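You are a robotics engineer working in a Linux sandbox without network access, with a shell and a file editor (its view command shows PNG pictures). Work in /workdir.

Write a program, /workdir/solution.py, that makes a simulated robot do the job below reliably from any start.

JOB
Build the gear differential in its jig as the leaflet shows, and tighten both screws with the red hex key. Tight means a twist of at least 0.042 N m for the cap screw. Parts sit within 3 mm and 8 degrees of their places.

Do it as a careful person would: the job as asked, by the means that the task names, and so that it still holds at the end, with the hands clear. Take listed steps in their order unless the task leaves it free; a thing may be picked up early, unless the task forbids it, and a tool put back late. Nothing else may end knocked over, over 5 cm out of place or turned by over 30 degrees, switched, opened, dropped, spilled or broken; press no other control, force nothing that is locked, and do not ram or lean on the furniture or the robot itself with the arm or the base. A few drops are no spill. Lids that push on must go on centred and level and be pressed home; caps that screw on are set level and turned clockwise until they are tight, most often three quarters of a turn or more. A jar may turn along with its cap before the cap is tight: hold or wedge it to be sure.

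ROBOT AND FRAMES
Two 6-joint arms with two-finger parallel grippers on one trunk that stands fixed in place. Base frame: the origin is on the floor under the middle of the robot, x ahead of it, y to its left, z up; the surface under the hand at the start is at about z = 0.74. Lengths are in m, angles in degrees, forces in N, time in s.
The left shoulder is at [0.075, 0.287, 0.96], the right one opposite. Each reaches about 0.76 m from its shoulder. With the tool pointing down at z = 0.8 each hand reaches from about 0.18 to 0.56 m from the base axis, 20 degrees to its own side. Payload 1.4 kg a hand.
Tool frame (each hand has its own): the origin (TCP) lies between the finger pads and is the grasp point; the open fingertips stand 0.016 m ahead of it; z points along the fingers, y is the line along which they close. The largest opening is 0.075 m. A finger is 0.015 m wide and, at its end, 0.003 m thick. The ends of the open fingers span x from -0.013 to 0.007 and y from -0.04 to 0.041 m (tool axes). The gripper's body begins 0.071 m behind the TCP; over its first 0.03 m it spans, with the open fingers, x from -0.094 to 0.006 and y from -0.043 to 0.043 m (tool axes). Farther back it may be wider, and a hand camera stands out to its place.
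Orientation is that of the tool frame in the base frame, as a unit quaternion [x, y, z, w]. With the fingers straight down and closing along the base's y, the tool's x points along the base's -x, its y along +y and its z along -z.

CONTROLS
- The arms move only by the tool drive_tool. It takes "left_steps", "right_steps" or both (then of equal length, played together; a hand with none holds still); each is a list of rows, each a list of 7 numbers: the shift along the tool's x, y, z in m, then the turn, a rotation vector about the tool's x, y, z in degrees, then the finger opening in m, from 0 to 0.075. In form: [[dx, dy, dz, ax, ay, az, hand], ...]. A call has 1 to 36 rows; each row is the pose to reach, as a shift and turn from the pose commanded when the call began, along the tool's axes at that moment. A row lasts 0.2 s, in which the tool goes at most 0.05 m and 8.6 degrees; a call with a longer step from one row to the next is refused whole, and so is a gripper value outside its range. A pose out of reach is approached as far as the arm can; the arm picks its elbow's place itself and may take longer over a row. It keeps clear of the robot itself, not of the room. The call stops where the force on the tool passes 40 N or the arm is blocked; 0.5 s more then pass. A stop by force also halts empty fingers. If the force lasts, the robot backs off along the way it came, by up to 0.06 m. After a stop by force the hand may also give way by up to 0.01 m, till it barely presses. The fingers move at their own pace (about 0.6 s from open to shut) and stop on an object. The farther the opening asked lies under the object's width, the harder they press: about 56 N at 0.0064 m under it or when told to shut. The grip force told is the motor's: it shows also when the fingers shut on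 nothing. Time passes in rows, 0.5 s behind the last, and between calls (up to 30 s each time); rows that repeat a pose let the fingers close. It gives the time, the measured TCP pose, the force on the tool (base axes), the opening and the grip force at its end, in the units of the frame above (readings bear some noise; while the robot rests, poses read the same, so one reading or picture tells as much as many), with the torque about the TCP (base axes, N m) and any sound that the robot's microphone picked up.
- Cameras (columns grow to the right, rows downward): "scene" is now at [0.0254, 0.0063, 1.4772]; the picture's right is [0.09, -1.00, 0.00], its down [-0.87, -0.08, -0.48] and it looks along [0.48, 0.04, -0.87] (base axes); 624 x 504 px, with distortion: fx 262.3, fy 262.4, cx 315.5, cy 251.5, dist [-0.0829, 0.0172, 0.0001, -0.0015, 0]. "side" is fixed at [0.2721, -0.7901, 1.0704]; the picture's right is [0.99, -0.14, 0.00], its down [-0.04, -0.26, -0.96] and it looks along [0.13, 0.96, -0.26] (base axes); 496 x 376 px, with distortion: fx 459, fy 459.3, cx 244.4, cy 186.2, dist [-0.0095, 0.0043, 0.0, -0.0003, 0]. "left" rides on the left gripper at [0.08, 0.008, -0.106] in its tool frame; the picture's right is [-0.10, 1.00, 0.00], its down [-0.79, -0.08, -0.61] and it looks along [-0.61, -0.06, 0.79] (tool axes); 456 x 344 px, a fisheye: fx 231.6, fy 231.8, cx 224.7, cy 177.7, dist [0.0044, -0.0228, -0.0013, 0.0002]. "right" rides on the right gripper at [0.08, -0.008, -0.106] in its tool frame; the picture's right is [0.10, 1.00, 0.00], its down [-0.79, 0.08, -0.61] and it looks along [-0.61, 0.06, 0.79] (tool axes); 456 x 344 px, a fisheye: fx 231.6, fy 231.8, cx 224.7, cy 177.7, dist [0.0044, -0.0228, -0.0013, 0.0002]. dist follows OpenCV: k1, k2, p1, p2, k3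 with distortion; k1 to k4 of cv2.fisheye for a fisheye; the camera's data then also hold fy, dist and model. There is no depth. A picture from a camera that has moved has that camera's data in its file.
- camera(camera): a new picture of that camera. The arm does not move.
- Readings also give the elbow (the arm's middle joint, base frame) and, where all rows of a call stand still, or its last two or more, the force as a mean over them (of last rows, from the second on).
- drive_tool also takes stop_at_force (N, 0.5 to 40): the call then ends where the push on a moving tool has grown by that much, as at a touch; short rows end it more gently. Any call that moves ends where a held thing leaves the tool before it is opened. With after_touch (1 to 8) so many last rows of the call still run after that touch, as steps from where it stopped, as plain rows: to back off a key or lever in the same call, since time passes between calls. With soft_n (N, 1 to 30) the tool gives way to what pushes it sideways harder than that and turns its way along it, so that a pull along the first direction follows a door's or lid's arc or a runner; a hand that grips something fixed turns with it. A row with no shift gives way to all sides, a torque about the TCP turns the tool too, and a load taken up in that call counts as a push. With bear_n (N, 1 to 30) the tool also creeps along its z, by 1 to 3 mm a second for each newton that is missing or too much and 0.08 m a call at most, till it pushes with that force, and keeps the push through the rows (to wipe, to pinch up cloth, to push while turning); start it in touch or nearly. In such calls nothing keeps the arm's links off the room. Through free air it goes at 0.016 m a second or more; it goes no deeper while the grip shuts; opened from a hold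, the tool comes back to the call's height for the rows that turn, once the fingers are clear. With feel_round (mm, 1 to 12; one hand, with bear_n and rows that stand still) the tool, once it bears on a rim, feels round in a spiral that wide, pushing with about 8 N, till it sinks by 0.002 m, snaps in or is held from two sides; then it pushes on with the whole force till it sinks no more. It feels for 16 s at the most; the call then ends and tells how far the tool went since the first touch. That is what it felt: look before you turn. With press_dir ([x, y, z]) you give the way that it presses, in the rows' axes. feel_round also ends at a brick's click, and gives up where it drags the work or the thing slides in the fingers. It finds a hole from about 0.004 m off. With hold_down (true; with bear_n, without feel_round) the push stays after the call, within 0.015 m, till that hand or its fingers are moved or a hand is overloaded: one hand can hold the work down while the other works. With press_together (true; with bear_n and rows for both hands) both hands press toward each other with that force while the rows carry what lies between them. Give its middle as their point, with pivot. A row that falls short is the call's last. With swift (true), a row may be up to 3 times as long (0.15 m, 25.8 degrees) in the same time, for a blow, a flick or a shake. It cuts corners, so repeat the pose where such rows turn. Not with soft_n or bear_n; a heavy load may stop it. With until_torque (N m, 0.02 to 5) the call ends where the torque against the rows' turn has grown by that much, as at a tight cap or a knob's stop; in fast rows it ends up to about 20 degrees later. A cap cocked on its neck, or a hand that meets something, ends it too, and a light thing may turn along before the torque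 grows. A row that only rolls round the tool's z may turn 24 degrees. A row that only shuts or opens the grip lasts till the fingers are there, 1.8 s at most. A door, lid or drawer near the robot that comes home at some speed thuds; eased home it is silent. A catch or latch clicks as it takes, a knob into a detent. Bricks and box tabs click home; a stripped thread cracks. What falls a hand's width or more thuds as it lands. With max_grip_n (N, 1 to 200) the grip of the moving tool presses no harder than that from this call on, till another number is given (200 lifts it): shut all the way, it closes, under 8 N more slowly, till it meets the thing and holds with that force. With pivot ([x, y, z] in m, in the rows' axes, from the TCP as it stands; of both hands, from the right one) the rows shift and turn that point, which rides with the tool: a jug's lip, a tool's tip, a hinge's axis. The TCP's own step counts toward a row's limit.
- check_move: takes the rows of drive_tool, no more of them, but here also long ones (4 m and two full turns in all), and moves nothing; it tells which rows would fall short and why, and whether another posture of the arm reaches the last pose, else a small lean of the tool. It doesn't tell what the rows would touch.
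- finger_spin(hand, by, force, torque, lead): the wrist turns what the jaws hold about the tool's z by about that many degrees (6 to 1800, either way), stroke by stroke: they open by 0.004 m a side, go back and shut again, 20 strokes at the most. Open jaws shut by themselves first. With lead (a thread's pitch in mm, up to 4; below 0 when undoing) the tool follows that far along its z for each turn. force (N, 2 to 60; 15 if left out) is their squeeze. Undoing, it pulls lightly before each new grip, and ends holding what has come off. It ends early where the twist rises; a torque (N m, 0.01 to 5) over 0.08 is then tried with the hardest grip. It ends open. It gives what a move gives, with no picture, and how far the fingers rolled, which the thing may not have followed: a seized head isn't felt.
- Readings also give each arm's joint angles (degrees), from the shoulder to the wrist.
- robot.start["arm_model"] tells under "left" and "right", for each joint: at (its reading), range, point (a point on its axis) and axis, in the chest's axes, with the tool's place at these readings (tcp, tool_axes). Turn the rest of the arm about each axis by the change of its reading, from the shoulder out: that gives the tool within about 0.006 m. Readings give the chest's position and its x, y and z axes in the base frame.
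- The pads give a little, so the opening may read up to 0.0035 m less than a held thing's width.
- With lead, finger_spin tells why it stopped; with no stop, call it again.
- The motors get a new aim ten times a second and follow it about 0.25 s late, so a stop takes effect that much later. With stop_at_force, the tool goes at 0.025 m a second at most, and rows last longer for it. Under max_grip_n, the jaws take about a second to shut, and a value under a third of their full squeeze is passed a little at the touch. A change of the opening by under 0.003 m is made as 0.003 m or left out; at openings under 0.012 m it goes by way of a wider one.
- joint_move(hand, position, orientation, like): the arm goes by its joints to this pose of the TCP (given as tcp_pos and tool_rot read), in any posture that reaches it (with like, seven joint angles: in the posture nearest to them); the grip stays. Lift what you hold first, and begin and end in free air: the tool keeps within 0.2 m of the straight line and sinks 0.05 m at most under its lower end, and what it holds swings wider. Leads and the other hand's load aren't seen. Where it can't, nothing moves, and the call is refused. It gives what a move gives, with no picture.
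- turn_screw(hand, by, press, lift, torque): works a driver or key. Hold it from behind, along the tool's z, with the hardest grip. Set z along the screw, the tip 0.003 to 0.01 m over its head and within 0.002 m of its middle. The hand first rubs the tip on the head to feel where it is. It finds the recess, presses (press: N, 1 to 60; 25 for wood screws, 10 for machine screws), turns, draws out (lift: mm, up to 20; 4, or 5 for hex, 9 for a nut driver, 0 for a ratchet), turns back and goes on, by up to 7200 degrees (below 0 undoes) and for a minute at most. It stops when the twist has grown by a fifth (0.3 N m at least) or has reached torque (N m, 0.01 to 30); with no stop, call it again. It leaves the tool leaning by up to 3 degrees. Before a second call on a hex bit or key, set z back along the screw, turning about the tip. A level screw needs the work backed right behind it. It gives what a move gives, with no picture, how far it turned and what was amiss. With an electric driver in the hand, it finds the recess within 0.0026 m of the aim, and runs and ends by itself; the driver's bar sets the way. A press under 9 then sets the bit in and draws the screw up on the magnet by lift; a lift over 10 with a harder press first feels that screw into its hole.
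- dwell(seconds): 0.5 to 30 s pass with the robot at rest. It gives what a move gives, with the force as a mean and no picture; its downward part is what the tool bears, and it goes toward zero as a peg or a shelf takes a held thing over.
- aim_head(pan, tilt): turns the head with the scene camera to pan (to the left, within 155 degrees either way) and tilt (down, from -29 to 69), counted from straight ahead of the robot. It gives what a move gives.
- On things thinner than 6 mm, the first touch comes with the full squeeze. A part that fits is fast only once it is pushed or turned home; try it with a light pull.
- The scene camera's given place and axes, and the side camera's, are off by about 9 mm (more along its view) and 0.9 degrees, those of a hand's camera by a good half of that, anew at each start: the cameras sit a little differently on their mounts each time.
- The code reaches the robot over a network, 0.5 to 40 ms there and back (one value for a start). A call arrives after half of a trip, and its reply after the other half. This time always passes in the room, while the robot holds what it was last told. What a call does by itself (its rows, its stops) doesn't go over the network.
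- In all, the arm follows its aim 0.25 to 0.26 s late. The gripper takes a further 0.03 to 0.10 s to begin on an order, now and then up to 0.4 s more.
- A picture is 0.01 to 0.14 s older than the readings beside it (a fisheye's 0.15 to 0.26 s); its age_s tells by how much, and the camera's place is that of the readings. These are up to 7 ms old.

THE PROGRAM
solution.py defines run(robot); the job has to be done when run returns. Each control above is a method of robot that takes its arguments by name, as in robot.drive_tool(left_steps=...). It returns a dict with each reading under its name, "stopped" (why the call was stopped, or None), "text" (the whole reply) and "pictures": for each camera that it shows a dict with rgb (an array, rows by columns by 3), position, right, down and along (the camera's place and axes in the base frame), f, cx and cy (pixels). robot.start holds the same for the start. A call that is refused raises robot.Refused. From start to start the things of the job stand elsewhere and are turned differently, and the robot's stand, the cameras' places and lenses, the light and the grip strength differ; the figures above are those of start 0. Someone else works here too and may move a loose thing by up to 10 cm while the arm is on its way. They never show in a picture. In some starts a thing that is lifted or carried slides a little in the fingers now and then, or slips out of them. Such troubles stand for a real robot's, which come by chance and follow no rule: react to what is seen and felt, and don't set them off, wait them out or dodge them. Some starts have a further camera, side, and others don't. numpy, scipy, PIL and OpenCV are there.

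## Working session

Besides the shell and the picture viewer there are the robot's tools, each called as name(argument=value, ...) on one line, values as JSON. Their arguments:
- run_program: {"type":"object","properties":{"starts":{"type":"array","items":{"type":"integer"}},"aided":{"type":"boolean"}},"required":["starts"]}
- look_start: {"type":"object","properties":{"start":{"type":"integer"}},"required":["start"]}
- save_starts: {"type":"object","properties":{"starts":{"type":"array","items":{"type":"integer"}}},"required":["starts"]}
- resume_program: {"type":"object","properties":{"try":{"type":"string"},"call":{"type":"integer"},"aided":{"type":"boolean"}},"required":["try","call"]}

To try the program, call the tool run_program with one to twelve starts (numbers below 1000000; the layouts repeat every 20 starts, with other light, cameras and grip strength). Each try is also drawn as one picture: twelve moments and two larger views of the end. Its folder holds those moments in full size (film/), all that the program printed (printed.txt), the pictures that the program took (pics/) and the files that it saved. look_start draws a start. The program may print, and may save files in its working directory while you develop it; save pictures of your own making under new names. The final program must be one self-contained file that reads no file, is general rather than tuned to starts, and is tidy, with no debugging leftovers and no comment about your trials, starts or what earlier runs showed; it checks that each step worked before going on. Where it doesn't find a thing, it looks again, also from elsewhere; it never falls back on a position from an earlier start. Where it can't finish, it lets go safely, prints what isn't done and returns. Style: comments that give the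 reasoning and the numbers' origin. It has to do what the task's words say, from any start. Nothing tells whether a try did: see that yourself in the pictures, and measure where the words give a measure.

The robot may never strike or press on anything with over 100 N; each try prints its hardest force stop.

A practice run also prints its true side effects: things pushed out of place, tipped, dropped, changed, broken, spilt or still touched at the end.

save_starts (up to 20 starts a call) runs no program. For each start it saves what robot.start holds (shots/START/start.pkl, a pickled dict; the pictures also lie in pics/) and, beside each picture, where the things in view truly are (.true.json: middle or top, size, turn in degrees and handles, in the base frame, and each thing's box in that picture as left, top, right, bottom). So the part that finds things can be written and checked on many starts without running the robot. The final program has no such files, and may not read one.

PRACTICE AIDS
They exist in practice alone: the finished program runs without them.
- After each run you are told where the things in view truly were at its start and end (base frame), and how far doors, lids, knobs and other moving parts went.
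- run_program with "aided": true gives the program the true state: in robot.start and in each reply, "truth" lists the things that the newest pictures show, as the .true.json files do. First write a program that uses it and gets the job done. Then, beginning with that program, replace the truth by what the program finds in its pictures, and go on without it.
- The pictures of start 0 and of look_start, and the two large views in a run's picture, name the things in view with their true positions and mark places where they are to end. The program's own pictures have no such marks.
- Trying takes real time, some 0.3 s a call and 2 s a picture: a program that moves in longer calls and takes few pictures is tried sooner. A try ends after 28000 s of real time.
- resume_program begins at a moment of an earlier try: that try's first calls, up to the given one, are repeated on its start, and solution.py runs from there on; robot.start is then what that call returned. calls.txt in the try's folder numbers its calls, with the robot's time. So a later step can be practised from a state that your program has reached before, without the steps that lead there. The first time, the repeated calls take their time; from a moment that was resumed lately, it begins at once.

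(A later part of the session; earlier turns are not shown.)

```bash
cd /workdir; cat src/a_base.py src/e_world.py src/f_motion.py
```

```text
import collections
import itertools
import math

import numpy as np
import cv2
from scipy.spatial.transform import Rotation

RAD = math.pi / 180
X, Y, Z = np.eye(3)
norm = np.linalg.norm


def unit(v):
    v = np.asarray(v, float)
    return v / (norm(v, axis=-1, keepdims=True) + 1e-12)


def rot(v):
    """Rotation matrix of a rotation vector in radians."""
    return cv2.Rodrigues(np.asarray(v, float))[0]


def rotvec(R):
    return Rotation.from_matrix(R[:3, :3]).as_rotvec()


def frame(p=(0, 0, 0), R=None):
    T = np.eye(4)
    T[:3, 3] = p
    if R is not None:
        T[:3, :3] = R
    return T


def inv(T):
    return frame(-T[:3, :3].T @ T[:3, 3], T[:3, :3].T)


def apply(T, pts):
    return np.asarray(pts, float) @ T[:3, :3].T + T[:3, 3]


def rx(a):
    c, s = math.cos(a), math.sin(a)
    return np.array([[1, 0, 0], [0, c, -s], [0, s, c]])


def ry(a):
    c, s = math.cos(a), math.sin(a)
    return np.array([[c, 0, s], [0, 1, 0], [-s, 0, c]])


def rz(a):
    c, s = math.cos(a), math.sin(a)
    return np.array([[c, -s, 0], [s, c, 0], [0, 0, 1]])


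def wrap(a, period=2 * math.pi):
    return (a + period / 2) % period - period / 2


def nudge(T, d):
    """T shifted by d[:3] and turned about its own origin by d[3:], in the outer axes."""
    return frame(T[:3, 3] + d[:3], rot(d[3:6]) @ T[:3, :3])


def gap(A, B):
    """The d for which nudge(B, d) is A."""
    return np.r_[A[:3, 3] - B[:3, 3], rotvec(A[:3, :3] @ B[:3, :3].T)]


class Chain:
    """Kinematics of one arm, with the link lengths taken from the robot's arm model.

    Joint vectors are in radians and mirrored for the left arm, so both arms share one set of
    formulas: azimuth, shoulder, elbow, wrist pitch, wrist swing (0 is straight) and roll.
    """

    def __init__(self, start, hand):
        m = start["arm_model"][hand]
        P, A = np.array(m["point"]), np.array(m["axis"])
        self.sign = np.array([1, 1, 1, 1, 1, 1] if A[0][2] > 0 else [-1, 1, 1, 1, -1, -1], float)
        self.base = np.array([P[0][0], P[0][1], P[1][2]]) + np.round(start["chest position"], 3)
        wrist = P[5] + A[5] * np.linalg.lstsq(np.c_[A[5], -A[6]], P[6] - P[5], rcond=None)[0][0]
        self.l = np.round([norm((P[1] - P[0])[:2]), norm(P[3] - P[1]), norm(P[4] - P[3]), norm(wrist - P[4])], 4)
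        self.tip = np.array(m["tool_axes"]) @ (np.array(m["tcp"]) - wrist)
        fore = P[4] - P[3]
        self.crank = (m["at"][1] + m["at"][3]) * RAD - math.atan2(norm(fore[:2]), fore[2])
        ends = np.array([self.joints(e) for e in np.array(m["range"]).T])
        self.lo, self.hi = ends.min(0), ends.max(0)
        # Swung farther inward, the forearm would meet the trunk.
        (self.hi if hand == "right" else self.lo)[0] = -math.copysign(75 * RAD, self.base[1])

    def joints(self, reading):
        q = np.array(reading, float)[[0, 1, 3, 4, 5, 6]]
        q[4] -= 90
        return q * self.sign * RAD

    def reading(self, q):
        q = q / self.sign / RAD
        return [q[0], q[1], 0.0, q[2], q[3], q[4] + 90, q[5]]

    def links(self, q):
        """The tool's frame, and a point on and the direction of each joint's axis."""
        R1 = rz(q[0])
        out, side = R1[:, 0], R1[:, 1]
        pts = [self.base, self.base + self.l[0] * out]
        for length, a in zip(self.l[1:], (q[1], q[1] + q[2] - self.crank, q[1] + q[2] + q[3])):
            pts.append(pts[-1] + length * (math.sin(a) * out + math.cos(a) * Z))
        R4 = R1 @ ry(q[1] + q[2] + q[3])
        R = R4 @ rx(q[4]) @ rz(q[5])
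        return (frame(pts[4] + R @ self.tip, R), np.array(pts + [pts[4]]),
                np.array([Z, side, side, side, R4[:, 0], R[:, 2]]))

    def fk(self, q):
        return self.links(q)[0]

    def jacobian(self, q):
        T, pts, axes = self.links(q)
        return np.vstack([np.cross(axes, T[:3, 3] - pts).T, axes.T])

    def ik(self, T):
        """Elbow-up joints for the tool frame T (limits unchecked), or None beyond the arm's length."""
        R = T[:3, :3]
        w = T[:3, 3] - R @ self.tip - self.base
        az = math.atan2(w[1], w[0])
        S = rz(-az) @ R
        swing = -math.asin(max(-1, min(1, S[1, 2])))
        pitch = math.atan2(S[0, 2], S[2, 2]) % (2 * math.pi)
        roll = math.atan2(S[1, 0], S[1, 1])
        u = math.hypot(w[0], w[1]) - self.l[0] - self.l[3] * math.sin(pitch)
        v = w[2] - self.l[3] * math.cos(pitch)
        a, b = self.l[1:3]
        c = (u * u + v * v - a * a - b * b) / (2 * a * b)
        if abs(c) >= 1:
            return None
        bend = math.acos(c)
        q2 = math.atan2(u, v) - math.atan2(b * math.sin(bend), a + b * c)
        q3 = bend + self.crank
        return np.array([az, q2, q3, pitch - q2 - q3, swing, roll])


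# ---------------------------------------------------------------------------- where things truly are

class Arm:
    """One arm's readings, and the corrections that turn them into true places.

    The corrections are joint offsets (0-5), the shoulder's place (6-11), the camera's seat (12-17), sag under
    the arm's weight (18-21) and a slack (22-27) for the rest, which holds near the present pose only.
    """

    SLACK = np.r_[[0.8 * MM] * 3, [0.15 * RAD] * 3]
    DOUBT = np.r_[[2.5 * RAD] * 6, [10 * MM] * 3, [0.3 * RAD] * 3, 4 * MM, 3 * MM, 6 * MM, [0.35 * RAD] * 3,
                  [0.8 * RAD] * 4, SLACK]

    def __init__(self, start, name):
        self.name, self.chain, self.fix = name, Chain(start, name), np.zeros(len(self.DOUBT))
        self.fix[18:22] = np.array([0.4, 0, 0.4, 1.0]) * RAD  # the usual sag of a level link
        self.opening = self.fingers = None
        self.read(start)
        self.seat = inv(self.chain.fk(self.q)) @ View(start["pictures"][name]).told

    def read(self, reply):
        told = frame(reply[self.name + "_tcp_pos"], Rotation.from_quat(reply[self.name + "_tool_rot"]).as_matrix())
        joints = self.chain.joints(reply[self.name + "_joint angles"])
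        # The joint readings are rounded to 0.1 degree, 0.7 mm at the tool; the tool's place is read more finely.
        J, weight = self.chain.jacobian(joints), np.diag([1e4] * 3 + [5e2] * 3)
        self.q = joints + np.linalg.lstsq(np.r_[weight @ J, 2e3 * np.eye(6)],
                                          np.r_[weight @ gap(told, self.chain.fk(joints)), np.zeros(6)], rcond=None)[0]
        self.force = np.array(reply[self.name + "_ft_force"])
        self.torque = np.array(reply[self.name + "_wrist_torque"])  #dev
        opening = reply[self.name + "_opening"]
        if self.opening is None or abs(opening - self.opening) > 0.15 * MM:
            self.opening, self.fingers = opening, finger_shape(opening)

    def bend(self, q, fix):
        fore, pitch = math.sin(q[1] + q[2] - self.chain.crank), q[1] + q[2] + q[3]
        return fix[:6] + [0, fix[18] * math.sin(q[1]) + fix[19] * fore, fix[20] * fore,
                          fix[21] * math.sin(pitch), 0.7 * fix[21] * math.sin(q[4]) * math.cos(pitch), 0]

    def stand(self, fix):
        return nudge(frame(self.chain.base), fix[6:12]) @ frame(-self.chain.base)

    def tool(self, q=None, fix=None):
        q, fix = self.q if q is None else q, self.fix if fix is None else fix
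        return nudge(self.stand(fix) @ self.chain.fk(q + self.bend(q, fix)), fix[22:])

    def eye(self, fix=None):
        """The camera in the tool's frame."""
        return self.seat @ nudge(np.eye(4), (self.fix if fix is None else fix)[12:18])

    def joints_for(self, T, margin=3 * RAD):
        """The readings at which the tool is truly at T; None if they are not well within the arm's range."""
        q = self.chain.ik(inv(self.stand(self.fix)) @ nudge(T, -self.fix[22:]))
        if q is None:
            return None
        q = q - self.bend(q - self.bend(q, self.fix), self.fix)
        # Near the stretched elbow small steps of the tool need large ones of the joints.
        fine = (q > self.chain.lo + margin).all() and (q < self.chain.hi - margin).all() and q[2] > self.chain.crank + 4 * margin
        return q if fine else None

    def leverage(self, about, camera=False):
        """How each correction shifts (at the point `about`) and turns what rides on the tool or on the camera."""
        def pose(fix):
            return self.tool(fix=fix) @ self.eye(fix) if camera else self.tool(fix=fix)
        T = pose(self.fix)
        steps = np.array([pose(self.fix + 1e-6 * e) for e in np.eye(len(self.fix))]) @ inv(T) - np.eye(4)
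        return np.r_[(steps[:, :3] @ np.r_[about, 1]).T, steps[:, (2, 0, 1), (1, 2, 0)].T] / 1e-6

    def body(self, T=None, fingers=None):
        T = self.tool() if T is None else T
        return [Thing(self.name + " fingers", fingers or self.fingers, T), Thing(self.name + " palm", PALM, T),
                Thing(self.name + " lens", LENS, T @ self.seat)]


class World:
    """The arms' corrections and the things' places, estimated together by a Kalman filter.

    The jig defines the frame. Every picture measures things against its camera, so what counts for a fit, the
    place of one thing against another, is known far better than the readings alone would tell.
    """

    def __init__(self, arms, names):
        self.arms, self.things, self.grips, self.slot = arms, {}, {}, {}
        n = 0
        for name, size in [(a.name, len(a.fix)) for a in arms] + [(name, 6) for name in names]:
            self.slot[name], n = slice(n, n + size), n + size
        self.P = np.zeros((n, n))
        for arm in arms:
            self.P[self.slot[arm.name], self.slot[arm.name]] = np.diag(arm.DOUBT ** 2)

    def put(self, thing, cov, arm=None):
        """Starts a thing afresh at its present place, in `arm`'s fingers if given; `cov` is in the base's axes."""
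        s, turn = self.slot[thing.name], np.kron(np.eye(2), thing.T[:3, :3])
        self.P[s], self.P[:, s] = 0, 0
        self.P[s, s] = turn.T @ cov @ turn
        self.things[thing.name] = thing
        self.grips.pop(thing.name, None)
        if arm:
            self.grips[thing.name] = arm, inv(arm.tool()) @ thing.T

    def loosen(self, thing, cov):
        s, turn = self.slot[thing.name], np.kron(np.eye(2), thing.T[:3, :3])
        self.P[s, s] += turn.T @ cov @ turn

    def forget(self, name):
        self.things.pop(name, None)
        self.grips.pop(name, None)

    def held(self, arm):
        return next((self.things[name] for name, (a, _) in self.grips.items() if a is arm), None)

    def shake(self, arm):
        """Widens the doubt about an arm's joint offsets and slack, so that a picture can set them right again."""
        s = self.slot[arm.name]
        self.P[s, s] += np.diag(np.r_[[0.8 * RAD] * 6, np.zeros(16), [4 * MM] * 3, [RAD] * 3] ** 2)

    def state(self):
        return self.P.copy(), [arm.fix.copy() for arm in self.arms], [t.T for t in self.things.values()], dict(self.grips)

    def restore(self, state):
        self.P, fixes, places, self.grips = state
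        for arm, fix in zip(self.arms, fixes):
            arm.fix = fix
        for thing, T in zip(self.things.values(), places):
            thing.T = T

    def read(self, reply):
        for arm in self.arms:
            before = arm.q
            arm.read(reply)
            way = np.abs(arm.q - before) @ [1, 1, 1, 0.6, 0.6, 0.3]
            # The slack is forgotten over some 25 degrees of joint travel, and play shows at the least movement.
            keep = math.exp(-way / (25 * RAD) - 0.02 * min(1, way / (0.7 * RAD)))
            s = slice(self.slot[arm.name].stop - 6, self.slot[arm.name].stop)
            arm.fix[22:] *= keep
            self.P[s] *= keep
            self.P[:, s] *= keep
            self.P[s, s] += np.diag(arm.SLACK ** 2) * (1 - keep ** 2)
        self.carry()

    def carry(self):
        for name, (arm, grip) in self.grips.items():
            self.things[name].T = arm.tool() @ grip

    def correct(self, A, S, found, left):
        """Takes in that the quantity A x, of covariance S, was `found`, with the covariance `left`."""
        K = self.P @ A.T @ np.linalg.inv(S)
        self.P -= K @ (S - left) @ K.T
        x = K @ found
        for arm in self.arms:
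            arm.fix += x[self.slot[arm.name]]
        for name, thing in self.things.items():
            mid = frame(thing.shape.mid)
            step = mid @ nudge(np.eye(4), x[self.slot[name]]) @ inv(mid)
            thing.T = thing.T @ step
            if name in self.grips:
                self.grips[name] = self.grips[name][0], self.grips[name][1] @ step
        self.carry()

    def leverage(self, thing, about):
        """How the state shifts (at the point `about`) and turns a thing."""
        A = np.zeros((6, len(self.P)))
        if thing.name in self.slot:
            R = thing.T[:3, :3]
            A[:, self.slot[thing.name]] = np.block([[R, np.cross(R.T, about - thing.centre()).T], [0 * R, R]])
        arm = self.grips[thing.name][0] if thing.name in self.grips else next(
            (a for a in self.arms if thing.name == a.name + " fingers"), None)
        if arm:
            A[:, self.slot[arm.name]] = arm.leverage(about)
        return A

    def scene(self, arm):
        """Everything that `arm`'s camera can see or that can hide something from it."""
        return list(self.things.values()) + [t for a in self.arms for t in a.body()[:1 if a is arm else 3]]

    def orient(self, arm, view, marks):
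        """Finds the camera roughly from all marks at once, while its place is too vague for any single one."""
        A = np.zeros((6, len(self.P)))
        A[:, self.slot[arm.name]] = arm.leverage(view.T[:3, 3], True)
        S = A @ self.P @ A.T
        if S[3:, 3:].trace() < (0.8 * RAD) ** 2:
            return True
        if locate_camera(view, marks, self.scene(arm), S)[0] < 0.4:
            return False
        noise = spread(3, 0.6)
        self.correct(A, S + noise, gap(view.T, arm.tool() @ arm.eye()), 0 * S)
        return True

    def measure(self, arm, view, thing, need):
        """Fits one thing in a picture and takes that in if at least the share `need` of its edges shows.

        Returns that share, or None if too little of the thing can be seen from there to tell.
        """
        view.T, scene, centre = arm.tool() @ arm.eye(), self.scene(arm), thing.centre()
        ray = centre - view.T[:3, 3]
        if unit(ray) @ view.T[:3, 2] < 0.25:
            return None
        edges = Edges(view, thing, scene)
        if edges.clean.sum() < 10:
            return None
        A = self.leverage(thing, centre)
        A[:, self.slot[arm.name]] -= arm.leverage(centre, True)
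        # Blur and glare move outlines by some tenths of a pixel: that mostly looks like another distance.
        pixel, size = norm(ray) / view.f[0], 2 * edges.px.std(0).max() + 3
        S = A @ self.P @ A.T + spread(0.12 * pixel / MM, 0.25 / size / RAD)
        S[:3, :3] += np.outer(ray, ray) * (0.3 / size) ** 2
        flow = edges.motion(centre)
        vague = math.sqrt(np.einsum("nij,jk,nik->", flow, S, flow) / len(flow))
        trial = thing.at(thing.T)
        score, left = fit_thing(trial, [view], scene, S, (None, 3, 2, 2) if vague > 2 else (3, 2))
        mid = frame(thing.shape.mid)
        found = gap(trial.T @ mid, thing.T @ mid)
        self.last = found, vague, found @ np.linalg.solve(S, found)  #dev
        if score >= need:
            self.correct(A, S, found, left)
            view.T = arm.tool() @ arm.eye()
        return score


# ---------------------------------------------------------------------------- moving

class Trouble(Exception):
    """A step did not work out."""


class TooNear(Trouble):
    """The robot would not go that near its own body."""


class Spoilt(Trouble):
    """What was built has come apart, so trying the step again is of no use."""


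def between(A, B, f):
    return nudge(A, gap(B, A) * f)


def lifted(T, by):
    """T moved by a vector, or straight up by a number."""
    return frame(T[:3, 3] + (by * Z if np.isscalar(by) else by), T[:3, :3])


def turned(T, point, angle):
    """T turned about the vertical through a point."""
    return frame(point, rz(angle)) @ frame(-point) @ T


def heading(T):
    return math.atan2(T[1, 0], T[0, 0])


class Hand(Arm):
    """Drives one arm against its friction.

    A joint stays put until its command is about BAND ahead, then follows that far behind. So the command leads
    each joint by its band while it is to move, and returns to the joint afterwards.
    """

    BAND = np.array([0.3, 1.9, 0.85, 1.1, 0.9, 0.7]) * RAD
    STIFFNESS = np.array([80, 80, 80, 10, 10, 10])  # N m per radian, from pressing on the table
    SCATTER = np.array([0.06, 0.25, 0.4, 0.15, 0.1, 0.1]) * RAD  # of a small step, as the joint breaks free

    def __init__(self, robot, name):
        super().__init__(robot.start, name)
        self.robot, self.world = robot, None
        self.hold, self.unsure = None, False  # how it holds a part, and whether that needs a second look
        self.aim, self.exact, self.jaws = self.chain.fk(self.q), False, min(self.opening, 0.075)
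        # Friction differs from arm to arm, so these are learnt as it moves, for either way round: the lead
        # while gliding, and the lead that breaks a joint free in a short or a long kick.
        self.band = np.array([self.BAND * 0.85] * 2)
        self.stiction = np.array([[self.BAND * 1.35] * 2, [self.BAND * [1.5, 0.9, 1, 1, 1, 1]] * 2])

    def call(self, control, **arguments):
        try:
            reply = getattr(self.robot, control)(**arguments)
        except self.robot.Refused as refusal:
            raise Trouble(str(refusal))
        self.world.read(reply)
        return reply

    def resync(self):
        """Makes the commanded pose known again, after a stop or a control that chose its own way. Free air only."""
        for rise in (0, 0.004, 0.01):
            T = lifted(self.chain.fk(self.q), rise)
            try:
                self.call("joint_move", hand=self.name, position=T[:3, 3].tolist(), like=self.chain.reading(self.q),
                          orientation=Rotation.from_matrix(T[:3, :3]).as_quat().tolist())
                self.aim, self.exact = T, True
                return
            except Trouble:
                continue

    def play(self, commands):
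        """Runs rows through these commanded joints. Returns the last reply."""
        poses = [self.aim]
        for q in commands:
            T, last = self.chain.fk(np.clip(q, self.chain.lo + 0.003, self.chain.hi - 0.003)), poses[-1]
            step = gap(T, last)
            n = math.ceil(max(norm(step[:3]) / 0.048, norm(step[3:]) / (8.3 * RAD), 1e-9))
            poses += [between(last, T, (i + 1) / n) for i in range(n)]
        for first in range(0, len(poses) - 1, 36):
            part = [inv(poses[first]) @ T for T in poses[first + 1:first + 37]]
            rows = [[*D[:3, 3], *(rotvec(D) / RAD), self.jaws] for D in part]
            reply = self.call("drive_tool", **{self.name + "_steps": np.array(rows).tolist()})
            if reply["stopped"] or "out of reach" in reply["text"]:
                self.aim, self.exact = self.chain.fk(self.q), False
                kind = TooNear if "robot's body" in reply["text"] else Trouble
                raise kind(reply["stopped"] or f"the {self.name} arm fell short")
        self.aim = poses[-1]
        return reply

    def lead(self, q, force, tip):
        """How far the command must lie beyond the joints q to exert `force` at the point `tip` of the tool."""
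        T, pts, axes = self.chain.links(q)
        return np.cross(axes, apply(T, tip) - pts) @ force / self.STIFFNESS

    def follow(self, poses):
        """The joints for a row of true poses."""
        path = [self.joints_for(T, 1.5 * RAD) for T in poses]
        if any(q is None for q in path):
            raise Trouble(f"the {self.name} arm can't reach there")

    def line(self, goal):
        """True poses along the straight line from here to `goal`."""
        start = self.tool()
        step = gap(goal, start)
        n = math.ceil(max(norm(step[:3]) / 0.008, norm(step[3:]) / (4 * RAD), 1e-9))
        return [between(start, goal, (i + 1) / n) for i in range(n)]

    def paced(self, path, pace):
        """The joint path from the present pose, cut into rows of `pace` metres that start and end gently."""
        path = np.array([self.q] + list(path))
        poses = [self.chain.fk(q) for q in path]
        steps = np.array([gap(b, a) for a, b in zip(poses, poses[1:])])
        # A nearly stretched arm begins to swing if its elbow is hurried, so the elbow's way counts for more there.
        elbow = 0.2 * np.abs(np.diff(path[:, 2])) / np.sin((path[1:, 2] - self.chain.crank).clip(0.1, math.pi / 2))
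        length = np.max([norm(steps[:, :3], axis=1), 0.3 * norm(steps[:, 3:], axis=1), elbow], 0)
        length = np.r_[0, np.cumsum(length + 1e-9)]
        n = math.ceil(length[-1] / pace)
        speed = np.minimum(1, np.minimum(np.arange(1, n + 3), np.arange(n + 2, 0, -1)) / 2.5) if n > 1 else np.ones(1)
        marks = np.r_[0, np.cumsum(speed)] / speed.sum() * length[-1]
        return np.array([np.interp(marks, length, column) for column in path.T]).T

    def led(self, path):
        """The commands that take the joints along a path (after its first point) in spite of their friction."""
        way = np.clip(np.diff(path, axis=0) / (0.04 * RAD), -1, 1)
        return path[1:] + way * np.where(way > 0, self.band[1], self.band[0])

    def glide(self, path, pace=0.03, free=True):
        """Follows a joint path and comes to rest, so that a picture taken next is a still one."""
        path = self.paced(path, pace)
        commands = list(self.led(path))
        reply = self.play(commands + commands[-1:] * 2 + [path[-1]])
        if self.exact and free:
            last = path[-1] - path[max(0, len(path) - 5)]
            which = (last > 0).astype(int), range(6)
            clear = (np.abs(last) > 0.5 * RAD) & (last * (path[-1] - path[-2]) > 0.03 * RAD * np.abs(last))
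            self.band[which] += 0.5 * np.clip((path[-1] - self.q) * np.sign(last), -0.8 * RAD, 0.8 * RAD) * clear
            self.band = np.clip(self.band, 0.3 * self.BAND, 1.8 * self.BAND)
        if (np.abs(self.q - path[-1]) > self.BAND + 1.2 * RAD).any():
            print("glide off", self.name, (self.q - path[-1]) / RAD, reply["stopped"], reply["text"][:200].split("left_tcp")[0])  #dev
        return reply

    def slide(self, goal, pace=0.02, free=True):
        return self.glide(self.follow(self.line(goal)), pace, free)

    def withdraw(self, goal):
        """Slides toward `goal` as far as the arm can."""
        poses = list(itertools.takewhile(lambda T: self.joints_for(T, 1.5 * RAD) is not None, self.line(goal)))
        if poses:
            self.glide(self.follow(poses), 0.01, False)

    def inch(self, step):
        """Turns joints by small amounts, each with a short kick that barely breaks it free."""
        before, long = self.q, (np.abs(step) > 0.7 * RAD) | (np.arange(6) == 0)
        which, gain = (long.astype(int), (step > 0).astype(int), range(6)), np.where(long, 1.0, 0.5)
        kick, rows = np.sign(step) * self.stiction[which] + step / gain, np.where(long, 3, 1)
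        self.play([before + np.where(rows > i, kick, step) for i in range(rows[step != 0].max() + 2)])
        short = np.abs(step) - np.sign(step) * (self.q - before)
        self.stiction[which] += 0.5 * np.clip(short / gain, -0.4 * RAD, 0.4 * RAD)
        self.stiction = np.clip(self.stiction, 0.5 * self.BAND, 2.4 * self.BAND)

    def settle(self, goal, point, allow, tries=8):
        """Brings the tool to the true pose `goal` within `allow` (shift at `point`, turn; base axes).

        Each round uses only the joints whose gain outweighs their scatter. Returns whether it got there.
        """
        for _ in range(tries):
            T = self.tool()
            tip = apply(inv(goal), point)
            error = np.r_[point - apply(T, tip), gap(goal, T)[3:]] / allow
            if np.abs(error).max() < 1 or _ == tries - 1: print("  settle", _, (error * allow * SC).round(2))  #dev
            if np.abs(error).max() < 1:
                return True
            J = self.chain.jacobian(self.q)
            J[:3] += np.cross(J[3:].T, apply(T, tip) - T[:3, 3]).T
            J, best = J / allow[:, None], (3 * norm(error) ** 2, None)
            for choice in range(1, 64):
                used = np.array([choice >> j & 1 for j in range(6)], bool)
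                step = np.zeros(6)
                step[used] = np.linalg.solve(J[:, used].T @ J[:, used] + np.eye(used.sum()) * (0.2 / RAD) ** 2, J[:, used].T @ error)
                cost = 3 * norm(error - J @ step) ** 2 + ((J * self.SCATTER)[:, used] ** 2).sum()
                if cost < best[0]:
                    best = cost, step
            if best[0] > 2.7 * norm(error) ** 2:
                print("  settle gives up", _, (error * allow * SC).round(2))  #dev
                break
            self.inch(best[1])
        return False

    def downward(self, point):
        """How a point that rides on the tool moves as the shoulder joint alone turns by a radian."""
        _, pts, axes = self.chain.links(self.q)
        return np.cross(axes[1], point - pts[1])

    def touch_down(self, point, depth, force):
        """Lowers a point on the tool by `depth` and bears on with `force`.

        Joints that start together break free at different moments, which sends the tool a millimetre astray.
        The shoulder alone keeps to its arc.
        """
        q, tip = self.q, apply(inv(self.tool()), point)
        step = np.eye(6)[1] * (self.band[1, 1] - depth / self.downward(point)[2])
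        self.play([q + step + self.lead(q, -push * Z, tip) for push in (force / 3, force)])

    def stir(self, point, push, force):
        """Bears down on a point of the tool with `force`, while a sideways `push` goes round and round it."""
        q, tip = self.q, apply(inv(self.tool()), point)
        pushes = [push * rz(a * RAD) @ X for a in range(0, 541, 45)] + [0, 0]
        self.play([q + self.lead(q, side - force * Z, tip) for side in pushes])

    def press_round(self, T, point, start, end, force):
        """Turns the tool round the vertical through a point on it, bearing down there.

        The angles count from the pose T. Whatever the tool is now off that way is made up for as it goes.
        """
        share = np.linspace(0, 1, 2 + int(abs(end - start) / (6.7 * RAD)))
        path, tip = self.follow(turned(T, point, start + (end - start) * f) for f in share), apply(inv(T), point)
        path += np.outer(1 - share, self.q - path[0])
        commands = [command + self.lead(q, -force * Z, tip) for q, command in zip(path[1:], self.led(path))]
        self.play(commands + commands[-1:])

    def grip(self, opening, force=200, wait=5):
        self.jaws = opening
        return self.call("drive_tool", **{self.name + "_steps": [[0, 0, 0, 0, 0, 0, opening]] * wait}, max_grip_n=force)
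```

```bash
cd /workdir; cat src/g_cell.py src/i_stock.py
```

```text
# ---------------------------------------------------------------------------- the work place

KIND = {"jig": "jig", "gear board": "gear board", "flange board": "flange board", "case": "case", "lower sun": "sun",
        "cross": "cross", "upper sun": "sun", "gasket": "gasket", "ring": "ring", "first screw": "screw",
        "second screw": "screw", "key": "key", "bearing": "bearing", "cup": "cup"}
MARKS = ("jig", "gear board", "flange board")
SCREWS = ("first screw", "second screw")
FIRM = 0.42  # share of its edges that a thing must show for a picture to be steadied by it
LIMB = 0.045  # half the thickness of an arm's links
# The robot won't be sent within x = 0.167, z = 0.86 of its own stand; commands lead the tool by another 12 mm.
STAND = np.array([0.178, 0.875])


def pointing(p, roll=0.0, pitch=0.0, side=0.0):
    """A tool frame at p with the fingers down, rolled about the vertical, then leaned (degrees)."""
    return frame(p, rz(roll * RAD) @ rx(side * RAD) @ ry((180 - pitch) * RAD))


def bearing(origin, point):
    """The direction of one point from another, in degrees."""
    return math.atan2(*(point - origin)[1::-1]) / RAD


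def apart(a, b, far=0.04):
    """The gap between two things; gaps over `far` are given as `far`."""
    if norm(a.centre() - b.centre()) > a.shape.radius + b.shape.radius + far:
        return far
    for one, other in ((a, b), (b, a)):
        pts = apply(inv(other.T) @ one.T, one.shape.skin)
        pts = pts[((pts > other.shape.lo - far) & (pts < other.shape.hi + far)).all(1)]
        if len(pts):
            far = min(far, other.shape.distance(pts).min())
    return far


def mean(scores):
    return sum(scores.values()) / max(1, len(scores))


def lowest(thing):
    return (thing.shape.skin @ thing.T[2, :3]).min() + thing.T[2, 3]


class Cell:
    """Both hands in their surroundings: looking, and getting about without touching anything."""

    def __init__(self, robot):
        self.robot, self.rng, self.walls = robot, np.random.default_rng(0), []
        self.left, self.right = self.hands = Hand(robot, "left"), Hand(robot, "right")
        self.world = self.left.world = self.right.world = World(self.hands, KIND)
        self.things = self.world.things
        self.stand = STAND.copy()
        self.firm = list(MARKS)  # things whose places can be trusted to steady a picture

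    def other(self, hand):
        return self.left if hand is self.right else self.right

    def picture(self, hand):
        view = View(self.robot.camera(camera=hand.name)["pictures"][hand.name])
        view.T = hand.tool() @ hand.eye()
        # The gripper's rails hide all below a third of a focal length; the lens's circle ends at 0.98.
        y, x = np.indices(view.free.shape)
        view.free[(y > view.c[1] + 0.3 * view.f[1]) | (np.hypot(x - view.c[0], y - view.c[1]) > 0.96 * view.f[0])] = 0
        view.balance()
        return view

    def steady(self, hand, view, firm):
        """Finds a picture's camera by firm things. Returns the share of its edges that each visible one shows."""
        view.T, scores = hand.tool() @ hand.eye(), {}
        if self.world.orient(hand, view, firm):
            for thing in firm:
                self.world.last = None  #dev
                scores[thing.name] = self.world.measure(hand, view, thing, FIRM)
                view.last[thing.name] = self.world.last  #dev
        return {name: score for name, score in scores.items() if score is not None}

    def look(self, hand, *wanted):
        """Takes a picture, finds its camera by the firm things, then measures the wanted ones. Returns the view."""
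        view, world = self.picture(hand), self.world
        eye = world.slot[hand.name].start + 12
        if world.P.diagonal()[eye:eye + 3].max() > (0.6 * MM) ** 2 and not world.held(hand):
            world.measure(hand, view, hand.body()[0], 0.4)
        away = {self.things[name]: norm(self.things[name].centre() - view.T[:3, 3]) for name in self.firm}
        firm = [t for t in away if t not in wanted and (t.name in MARKS or away[t] < 0.26)]
        firm.sort(key=lambda t: away[t] / math.sqrt(t.shape.radius))
        view.last = {}  #dev
        before, scores = world.state(), self.steady(hand, view, firm)
        # A poor match may mean that the arm is farther off than was thought, so it gets a wider search.
        if mean(scores) < 0.55:
            first = world.state()
            world.restore(before)
            world.shake(hand)
            wider = self.steady(hand, view, firm)
            print("   relocate", scores and round(mean(scores), 2), round(mean(wider), 2))  #dev
            if mean(wider) > max(FIRM, mean(scores) + 0.1):
                scores = wider
            else:
                world.restore(first)
        view.scores, view.steady = scores, max(scores.values(), default=0) >= FIRM
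        # The boards lie loose, so one that fails to match where the jig does may have been pushed.
        for board in (t for t in firm if scores.get(t.name, 1) < 0.25 and t.name in MARKS and scores.get("jig", 0) > 0.55):
            before = world.state()
            world.loosen(board, spread([10, 10, 0], [0, 0, 5]))
            if (world.measure(hand, view, board, 0.6) or 0) < 0.6:
                world.restore(before)
            else: print("   BOARD MOVED", board.name, world.last[0] * SC)  #dev
        for thing in wanted:
            world.last = None  #dev
            scores[thing.name] = world.measure(hand, view, thing, 0.28 if view.steady else 0.5)
            view.last[thing.name] = world.last  #dev
        view.T, view.own, view.cache = hand.tool() @ hand.eye(), world.scene(hand)[len(self.things):], {}
        dev_look(self, hand, view, wanted)  #dev
        return view

    def limbs(self, hand, q):
        pts = hand.chain.links(q + hand.bend(q, hand.fix))[1]
        pts[0] = pts[0] - 0.16 * Z  # the shoulder stands on a post
        return np.concatenate([np.linspace(pts[i], pts[i + 1], n) for i, n in ((0, 4), (1, 6), (2, 6), (3, 2))])

    def room(self, hand, q, fingers=None, load=None, skip=(), far=0.04):
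        """The least gap between the arm at the joints q, with `load` (a thing and its grip), and all else."""
        T, other = hand.tool(q), self.other(hand)
        own = hand.body(T, fingers) + ([load[0].at(T @ load[1])] if load else [])
        rest = [t for t in self.things.values() if t.name not in skip and t.name != own[-1].name] + self.walls
        if "flange board" in self.things and "key" not in self.things:
            rest.append(Thing("key", KEY_ROOM, self.things["flange board"].T))
        limbs = self.limbs(hand, q)
        far = min([far] + [lowest(t) - TABLE for t in own] + [t.distance(limbs).min() - LIMB for t in self.walls]
                  + [(t.distance(limbs[:7]) - 0.012 * (np.arange(7) < 4)).min() - LIMB for t in own])
        if T[0, 3] < 0.4:
            out = min((apply(t.T, t.shape.skin)[:, ::2] - self.stand).max(1).min() for t in hand.body(hand.chain.fk(q), fingers))
            far = far if out > 0 else min(far, out)
        if other.name not in skip:
            theirs, body = self.limbs(other, other.q), other.body()
            # The robot refuses to come near itself, so the arms keep a further 15 mm apart.
            far = min([far + 0.015, norm(limbs[:, None] - theirs, axis=2).min() - 2 * LIMB]
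                      + [t.distance(limbs).min() - LIMB for t in body] + [t.distance(theirs).min() - LIMB for t in own]
                      + [apart(a, b, far + 0.015) for a in own for b in body]) - 0.015
        for a in own:
            for b in rest:
                far = apart(a, b, far)
        return far

    def load(self, hand):
        thing = self.world.held(hand)
        return thing and (thing, self.world.grips[thing.name][1])

    def raised(self, hand, q, height):
        """Joints for the pose at q lifted by `height`, drawn in toward the shoulder as far as the reach needs."""
        T = hand.tool(q)
        inward = unit((hand.chain.base - T[:3, 3]) * [1, 1, 0])
        tries = (hand.joints_for(lifted(T, height * (Z + k * inward)), 1.5 * RAD) for k in (0, 0.25, 0.5, 1))
        return next((found for found in tries if found is not None), None)

    def route(self, hand, goal):
        """A joint path to the joints `goal` that keeps 25 mm from everything, or as much as its ends allow; or None.

        It also keeps 60 mm over the table, above any part that is not where it was last seen.
        """
        load = self.load(hand)
        fingers = None if load else finger_shape(max(hand.opening, hand.jaws))
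        ends = [min(0.025, self.room(hand, q, fingers, load)) for q in (hand.q, goal)]
        places = [hand.tool(q)[:3, 3] for q in (hand.q, goal)]
        ceiling = TABLE + 0.06 + max(0.016, places[0][2] - lowest(load[0]) if load else 0)

        def spare(corners, least):
            worst, path = 1.0, []
            for a, b in zip(corners, corners[1:]):
                path += list(np.linspace(a, b, 2 + int(np.abs(b - a) @ [1, 1, 1, 0.6, 0.6, 0.4] / (3 * RAD)))[1:])
            for i in self.rng.permutation(len(path)):
                p = hand.tool(path[i])[:3, 3]
                need = min([0.025] + [end - 0.003 + 0.25 * norm(p - place) for end, place in zip(ends, places)])
                height = min([ceiling] + [place[2] - 0.003 + 0.5 * norm((p - place)[:2]) for place in places])
                worst = min(worst, self.room(hand, path[i], fingers, load, far=0.026) - need, (p[2] - height) / 3)
                if worst < least:
                    break
            return worst, path

        best = -1.0, None
        heights = [(0, 0), (0.04, 0), (0, 0.04), (0.04, 0.04), (0.08, 0.04), (0.04, 0.08), (0.09, 0.09), (0.14, 0.14)]
        for i, (up, down) in enumerate(heights + list(self.rng.uniform(0, 0.14, (40, 2)))):
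            corners = [hand.q, self.raised(hand, hand.q, up), self.raised(hand, goal, down), goal]
            if i >= len(heights):
                corners.insert(2, hand.joints_for(pointing(self.rng.uniform([0.2, -0.15, 0.92], [0.42, 0.15, 1.05])
                                                           + hand.chain.base[1] * Y, self.rng.uniform(-60, 60))))
            best = max(best, spare([q for q in corners if q is not None], best[0]), key=lambda found: found[0])
            if best[0] >= 0:
                break
        if best[0] < 0: print("route", hand.name, i, round(best[0] * 1e3, 1), np.round(ends, 3))  #dev
        return best[1] if best[0] > -0.012 else None

    def travel(self, hand, goal, must=True):
        """Takes the hand through free air to the true pose `goal`. Returns whether there was a way."""
        if not hand.exact:
            hand.resync()
        path = self.route(hand, hand.follow([goal])[0])
        if path:
            hand.glide(path, 0.03 if self.world.held(hand) else 0.04)
        elif must:
            raise Trouble(f"the {hand.name} arm has no free way")
        return bool(path)

    def park(self, hand):
        place = pointing([0.25, math.copysign(0.42, hand.chain.base[1]), 0.98])
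        if norm(hand.tool()[:3, 3] - place[:3, 3]) > 0.04:
            self.travel(hand, place)

    def behold(self, hand, point, course, slope, distance, *wanted, across=0.0):
        """Looks at `point` from about that distance, along a ray of about that course and slope from the vertical.

        The point comes to lie 22 degrees above the picture's middle, clear of the fingers; `across` is the tangent
        of an angle by which it, and the ray, go to the side. Returns the view in a list, which is empty if there is
        no such view or its camera's place stays unknown.
        """
        eye = hand.eye()
        ray = eye[:3, :3] @ unit([across, -0.4, 1])
        changes = itertools.product(range(-120, 121, 20), range(-30, 31, 10), (0, 0.025, 0.05, 0.09), (0, -20, 20))
        blocks = [t for t in [*self.things.values(), *self.other(hand).body()] if t.distance(point) > 0.025]
        refusals = 0
        for turn, lean, farther, side in sorted(changes, key=lambda c: norm(np.array(c) / [40, 15, 0.03, 15])):
            T = pointing(point, course + turn, slope + lean - 15, side) @ frame(-eye[:3, 3] - ray * (distance + farther))
            q, camera = hand.joints_for(T, 6 * RAD), apply(T, eye[:3, 3])
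            if (q is not None and refusals < 3 and q[3] > 0
                    and self.room(hand, q, SHAPES["open"], self.load(hand), far=0.025) >= 0.025
                    and trace(blocks, camera, unit(point - camera)[None])[0][0] > distance + farther - 0.03):
                hand.jaws = hand.jaws if self.world.held(hand) else 0.075
                self.dbg = turn, lean, farther, side, (q / RAD).round()  #dev
                if not self.travel(hand, T, False):
                    refusals += 1
                    continue
                view = self.look(hand, *wanted)
                return [view] if view.steady else []
        return []


# ---------------------------------------------------------------------------- keeping track of the parts

# Where each hand looks round its board, mirrored for the right one: offset (m), course, slope, distance.
SURVEY = ((0, -0.07, -10, 15, 0.27), (0.09, -0.05, -45, 25, 0.23), (-0.09, -0.05, -80, 15, 0.23),
          (-0.08, 0.09, 20, 5, 0.23), (0.07, 0.09, 50, 25, 0.23))
WIDER = ((0, -0.17, -60, 20, 0.22), (0.13, -0.17, -30, 25, 0.22), (-0.11, -0.14, -110, 15, 0.22), (0.14, 0.04, 0, 25, 0.2),
         (0, 0.16, 70, 20, 0.22), (-0.12, 0.05, 80, 10, 0.2), (0, 0, 40, 20, 0.2))
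PRESENT = 0.2  # share of its edges that a part shows at its place; where it is not, less than 0.11 seem to show


class Stock(Cell):
    """Finds the fixtures and the parts, and finds parts again that have been moved or dropped."""

    def __init__(self, robot):
        super().__init__(robot)
        self.table, self.last_seen, self.sightings = None, {}, {}

    def find_furniture(self):
        for hand in self.hands:
            self.park(hand)
        for pan, tilt in ((0, 60), (0, 52), (15, 66), (-15, 56)):
            self.left.call("aim_head", pan=pan, tilt=tilt)
            self.left.call("dwell", seconds=0.6)
            view = View(self.robot.camera(camera="scene")["pictures"]["scene"])
            view.balance()
            try:
                level(view, furniture(view)[1][1:])
                self.table, (jig, *boards), self.walls = furniture(view)
                break
            except Trouble as trouble:
                print(trouble)
        else:
            raise Trouble("the jig and the boards were not found")
        self.world.put(jig, spread(0.001, 0.001))
        for board in boards:
            self.world.put(board, spread([4, 4, 0.1], [0.02, 0.02, 2]))
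        # The jig sets the frame, so the head camera's error, some 12 mm and a degree, is now the arms'.
        common = np.zeros((len(self.world.P), 6))
        for hand in self.hands:
            start = self.world.slot[hand.name].start + 6
            common[start:start + 6] = np.block([[np.eye(3), np.cross(np.eye(3), hand.chain.base - jig.centre()).T],
                                                [np.zeros((3, 3)), np.eye(3)]])
        self.world.P += common @ spread([12, 12, 0], [0, 0, 1.5]) @ common.T

    def survey(self, stations):
        """Views over the table with both hands."""
        views = []
        for hand, side in ((self.left, 1), (self.right, -1)):
            board = max(MARKS[1:], key=lambda name: side * self.things[name].T[1, 3])
            self.park(self.other(hand))
            for x, y, course, slope, distance in stations:
                point = self.things[board].T[:3, 3] + [x, side * y, 0.008]
                views += self.behold(hand, point, side * course, slope, distance)
        self.park(self.right)
        # The first pictures were taken while the boards' places were still vague.
        for view in views:
            before = view.T
            locate_camera(view, [self.things[name] for name in MARKS], self.walls, spread(2, 0.5))
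            view.own, view.cache = [t.at(view.T @ inv(before) @ t.T) for t in view.own], {}
        return views

    def seek(self, names, views, *area):
        """Enters those of the named parts that the views show. Returns the merit of each that was found."""
        others = self.walls + [t for t in self.things.values() if t.name not in MARKS + tuple(names)]
        finder, merits = Finder(views, [self.things[name] for name in MARKS], others, self.table, *area), {}
        for kind in LOOKS:
            wanted = [name for name in KIND if name in names and KIND[name] == kind]
            found = finder.find(kind, len(wanted)) if wanted else []
            # Of the two suns, the one that is more head up goes in first.
            for name, (merit, thing, cov) in zip(wanted, sorted(found, key=lambda fit: -fit[1].T[2, 2])):
                name = wanted[-1] if kind == "sun" and thing.T[2, 2] < -0.5 and wanted[-1] not in merits and len(found) == 1 else name
                self.world.put(Thing(name, thing.shape, thing.T), cov + spread(0.5, 0.7))
                merits[name], self.last_seen[name], self.sightings[name] = merit, thing.centre(), views
                dev_thing(self, name, "found %.2f" % merit)  #dev
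        for view in views:
            view.cache = {}
        return merits

    def take_stock(self):
        self.find_furniture()
        views = []
        for stations in (SURVEY, WIDER):
            views += self.survey(stations)
            self.seek([name for name in KIND if name not in self.things], views)
            if len(self.things) == len(KIND):
                break

    def look_round(self, point, turns, slope, distance, *wanted, hand=None):
        """Views of a point with the given or the nearer hand, from bearings turned by `turns` from the arm's own."""
        hand = hand or min(self.hands, key=lambda h: norm(h.chain.base - point))
        course = bearing(hand.chain.base, point)
        if any(thing.name in SCREWS for thing in wanted) and point[2] > TABLE + 0.06:
            # On the dark ring a screw's head stands out only when it is seen outward, across the ring's edge.
            course, slope = bearing(self.things["ring"].centre(), point), 55
            hand = min(self.hands, key=lambda h: abs(wrap(bearing(h.chain.base, point) - course, 360)))
        self.park(self.other(hand))
        return sum((self.behold(hand, point, course + turn, slope, distance, *wanted) for turn in turns), [])

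    def hunt(self, name):
        """Looks for a part that is not at its place: nearby first, then all over the table."""
        self.world.forget(name)
        if name in self.last_seen:
            point = np.r_[self.last_seen[name][:2], TABLE + 0.01]
            views = self.look_round(point, (70, 25, -25, -70), 12, 0.25)
            if self.seek([name], views, point, 0.16).get(name, 0) > 0.6:
                return
            self.world.forget(name)
        views = []
        for stations in (SURVEY, WIDER):
            views += self.survey(stations)
            if self.seek([name], views):
                return
        raise Trouble(f"the {name} was not found")

    def study(self, name):
        """Finds a loose part's exact pose in close views."""
        for _ in range(3):
            if name not in self.things:
                self.hunt(name)
            thing = self.things[name]
            point = thing.centre()
            views = self.look_round(point, (-55, 55, 0), 25, 0.18, thing)
            score = max([view.scores.get(name) or 0 for view in views], default=0)
            if score > PRESENT:
                older = [view for view in self.sightings.get(name, ()) if view.usable(view.project(point))]
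                views += sorted(older, key=lambda view: norm(view.T[:3, 3] - point))[:2]
            # The search by silhouette knows only parts that lie low, not those on the assembly.
            if lowest(thing) < TABLE + 0.024 and self.seek([name], views, point, 0.018) or score > 2 * PRESENT:
                return self.things[name]
            self.world.forget(name)
        raise Trouble(f"the {name} can't be made out")
```

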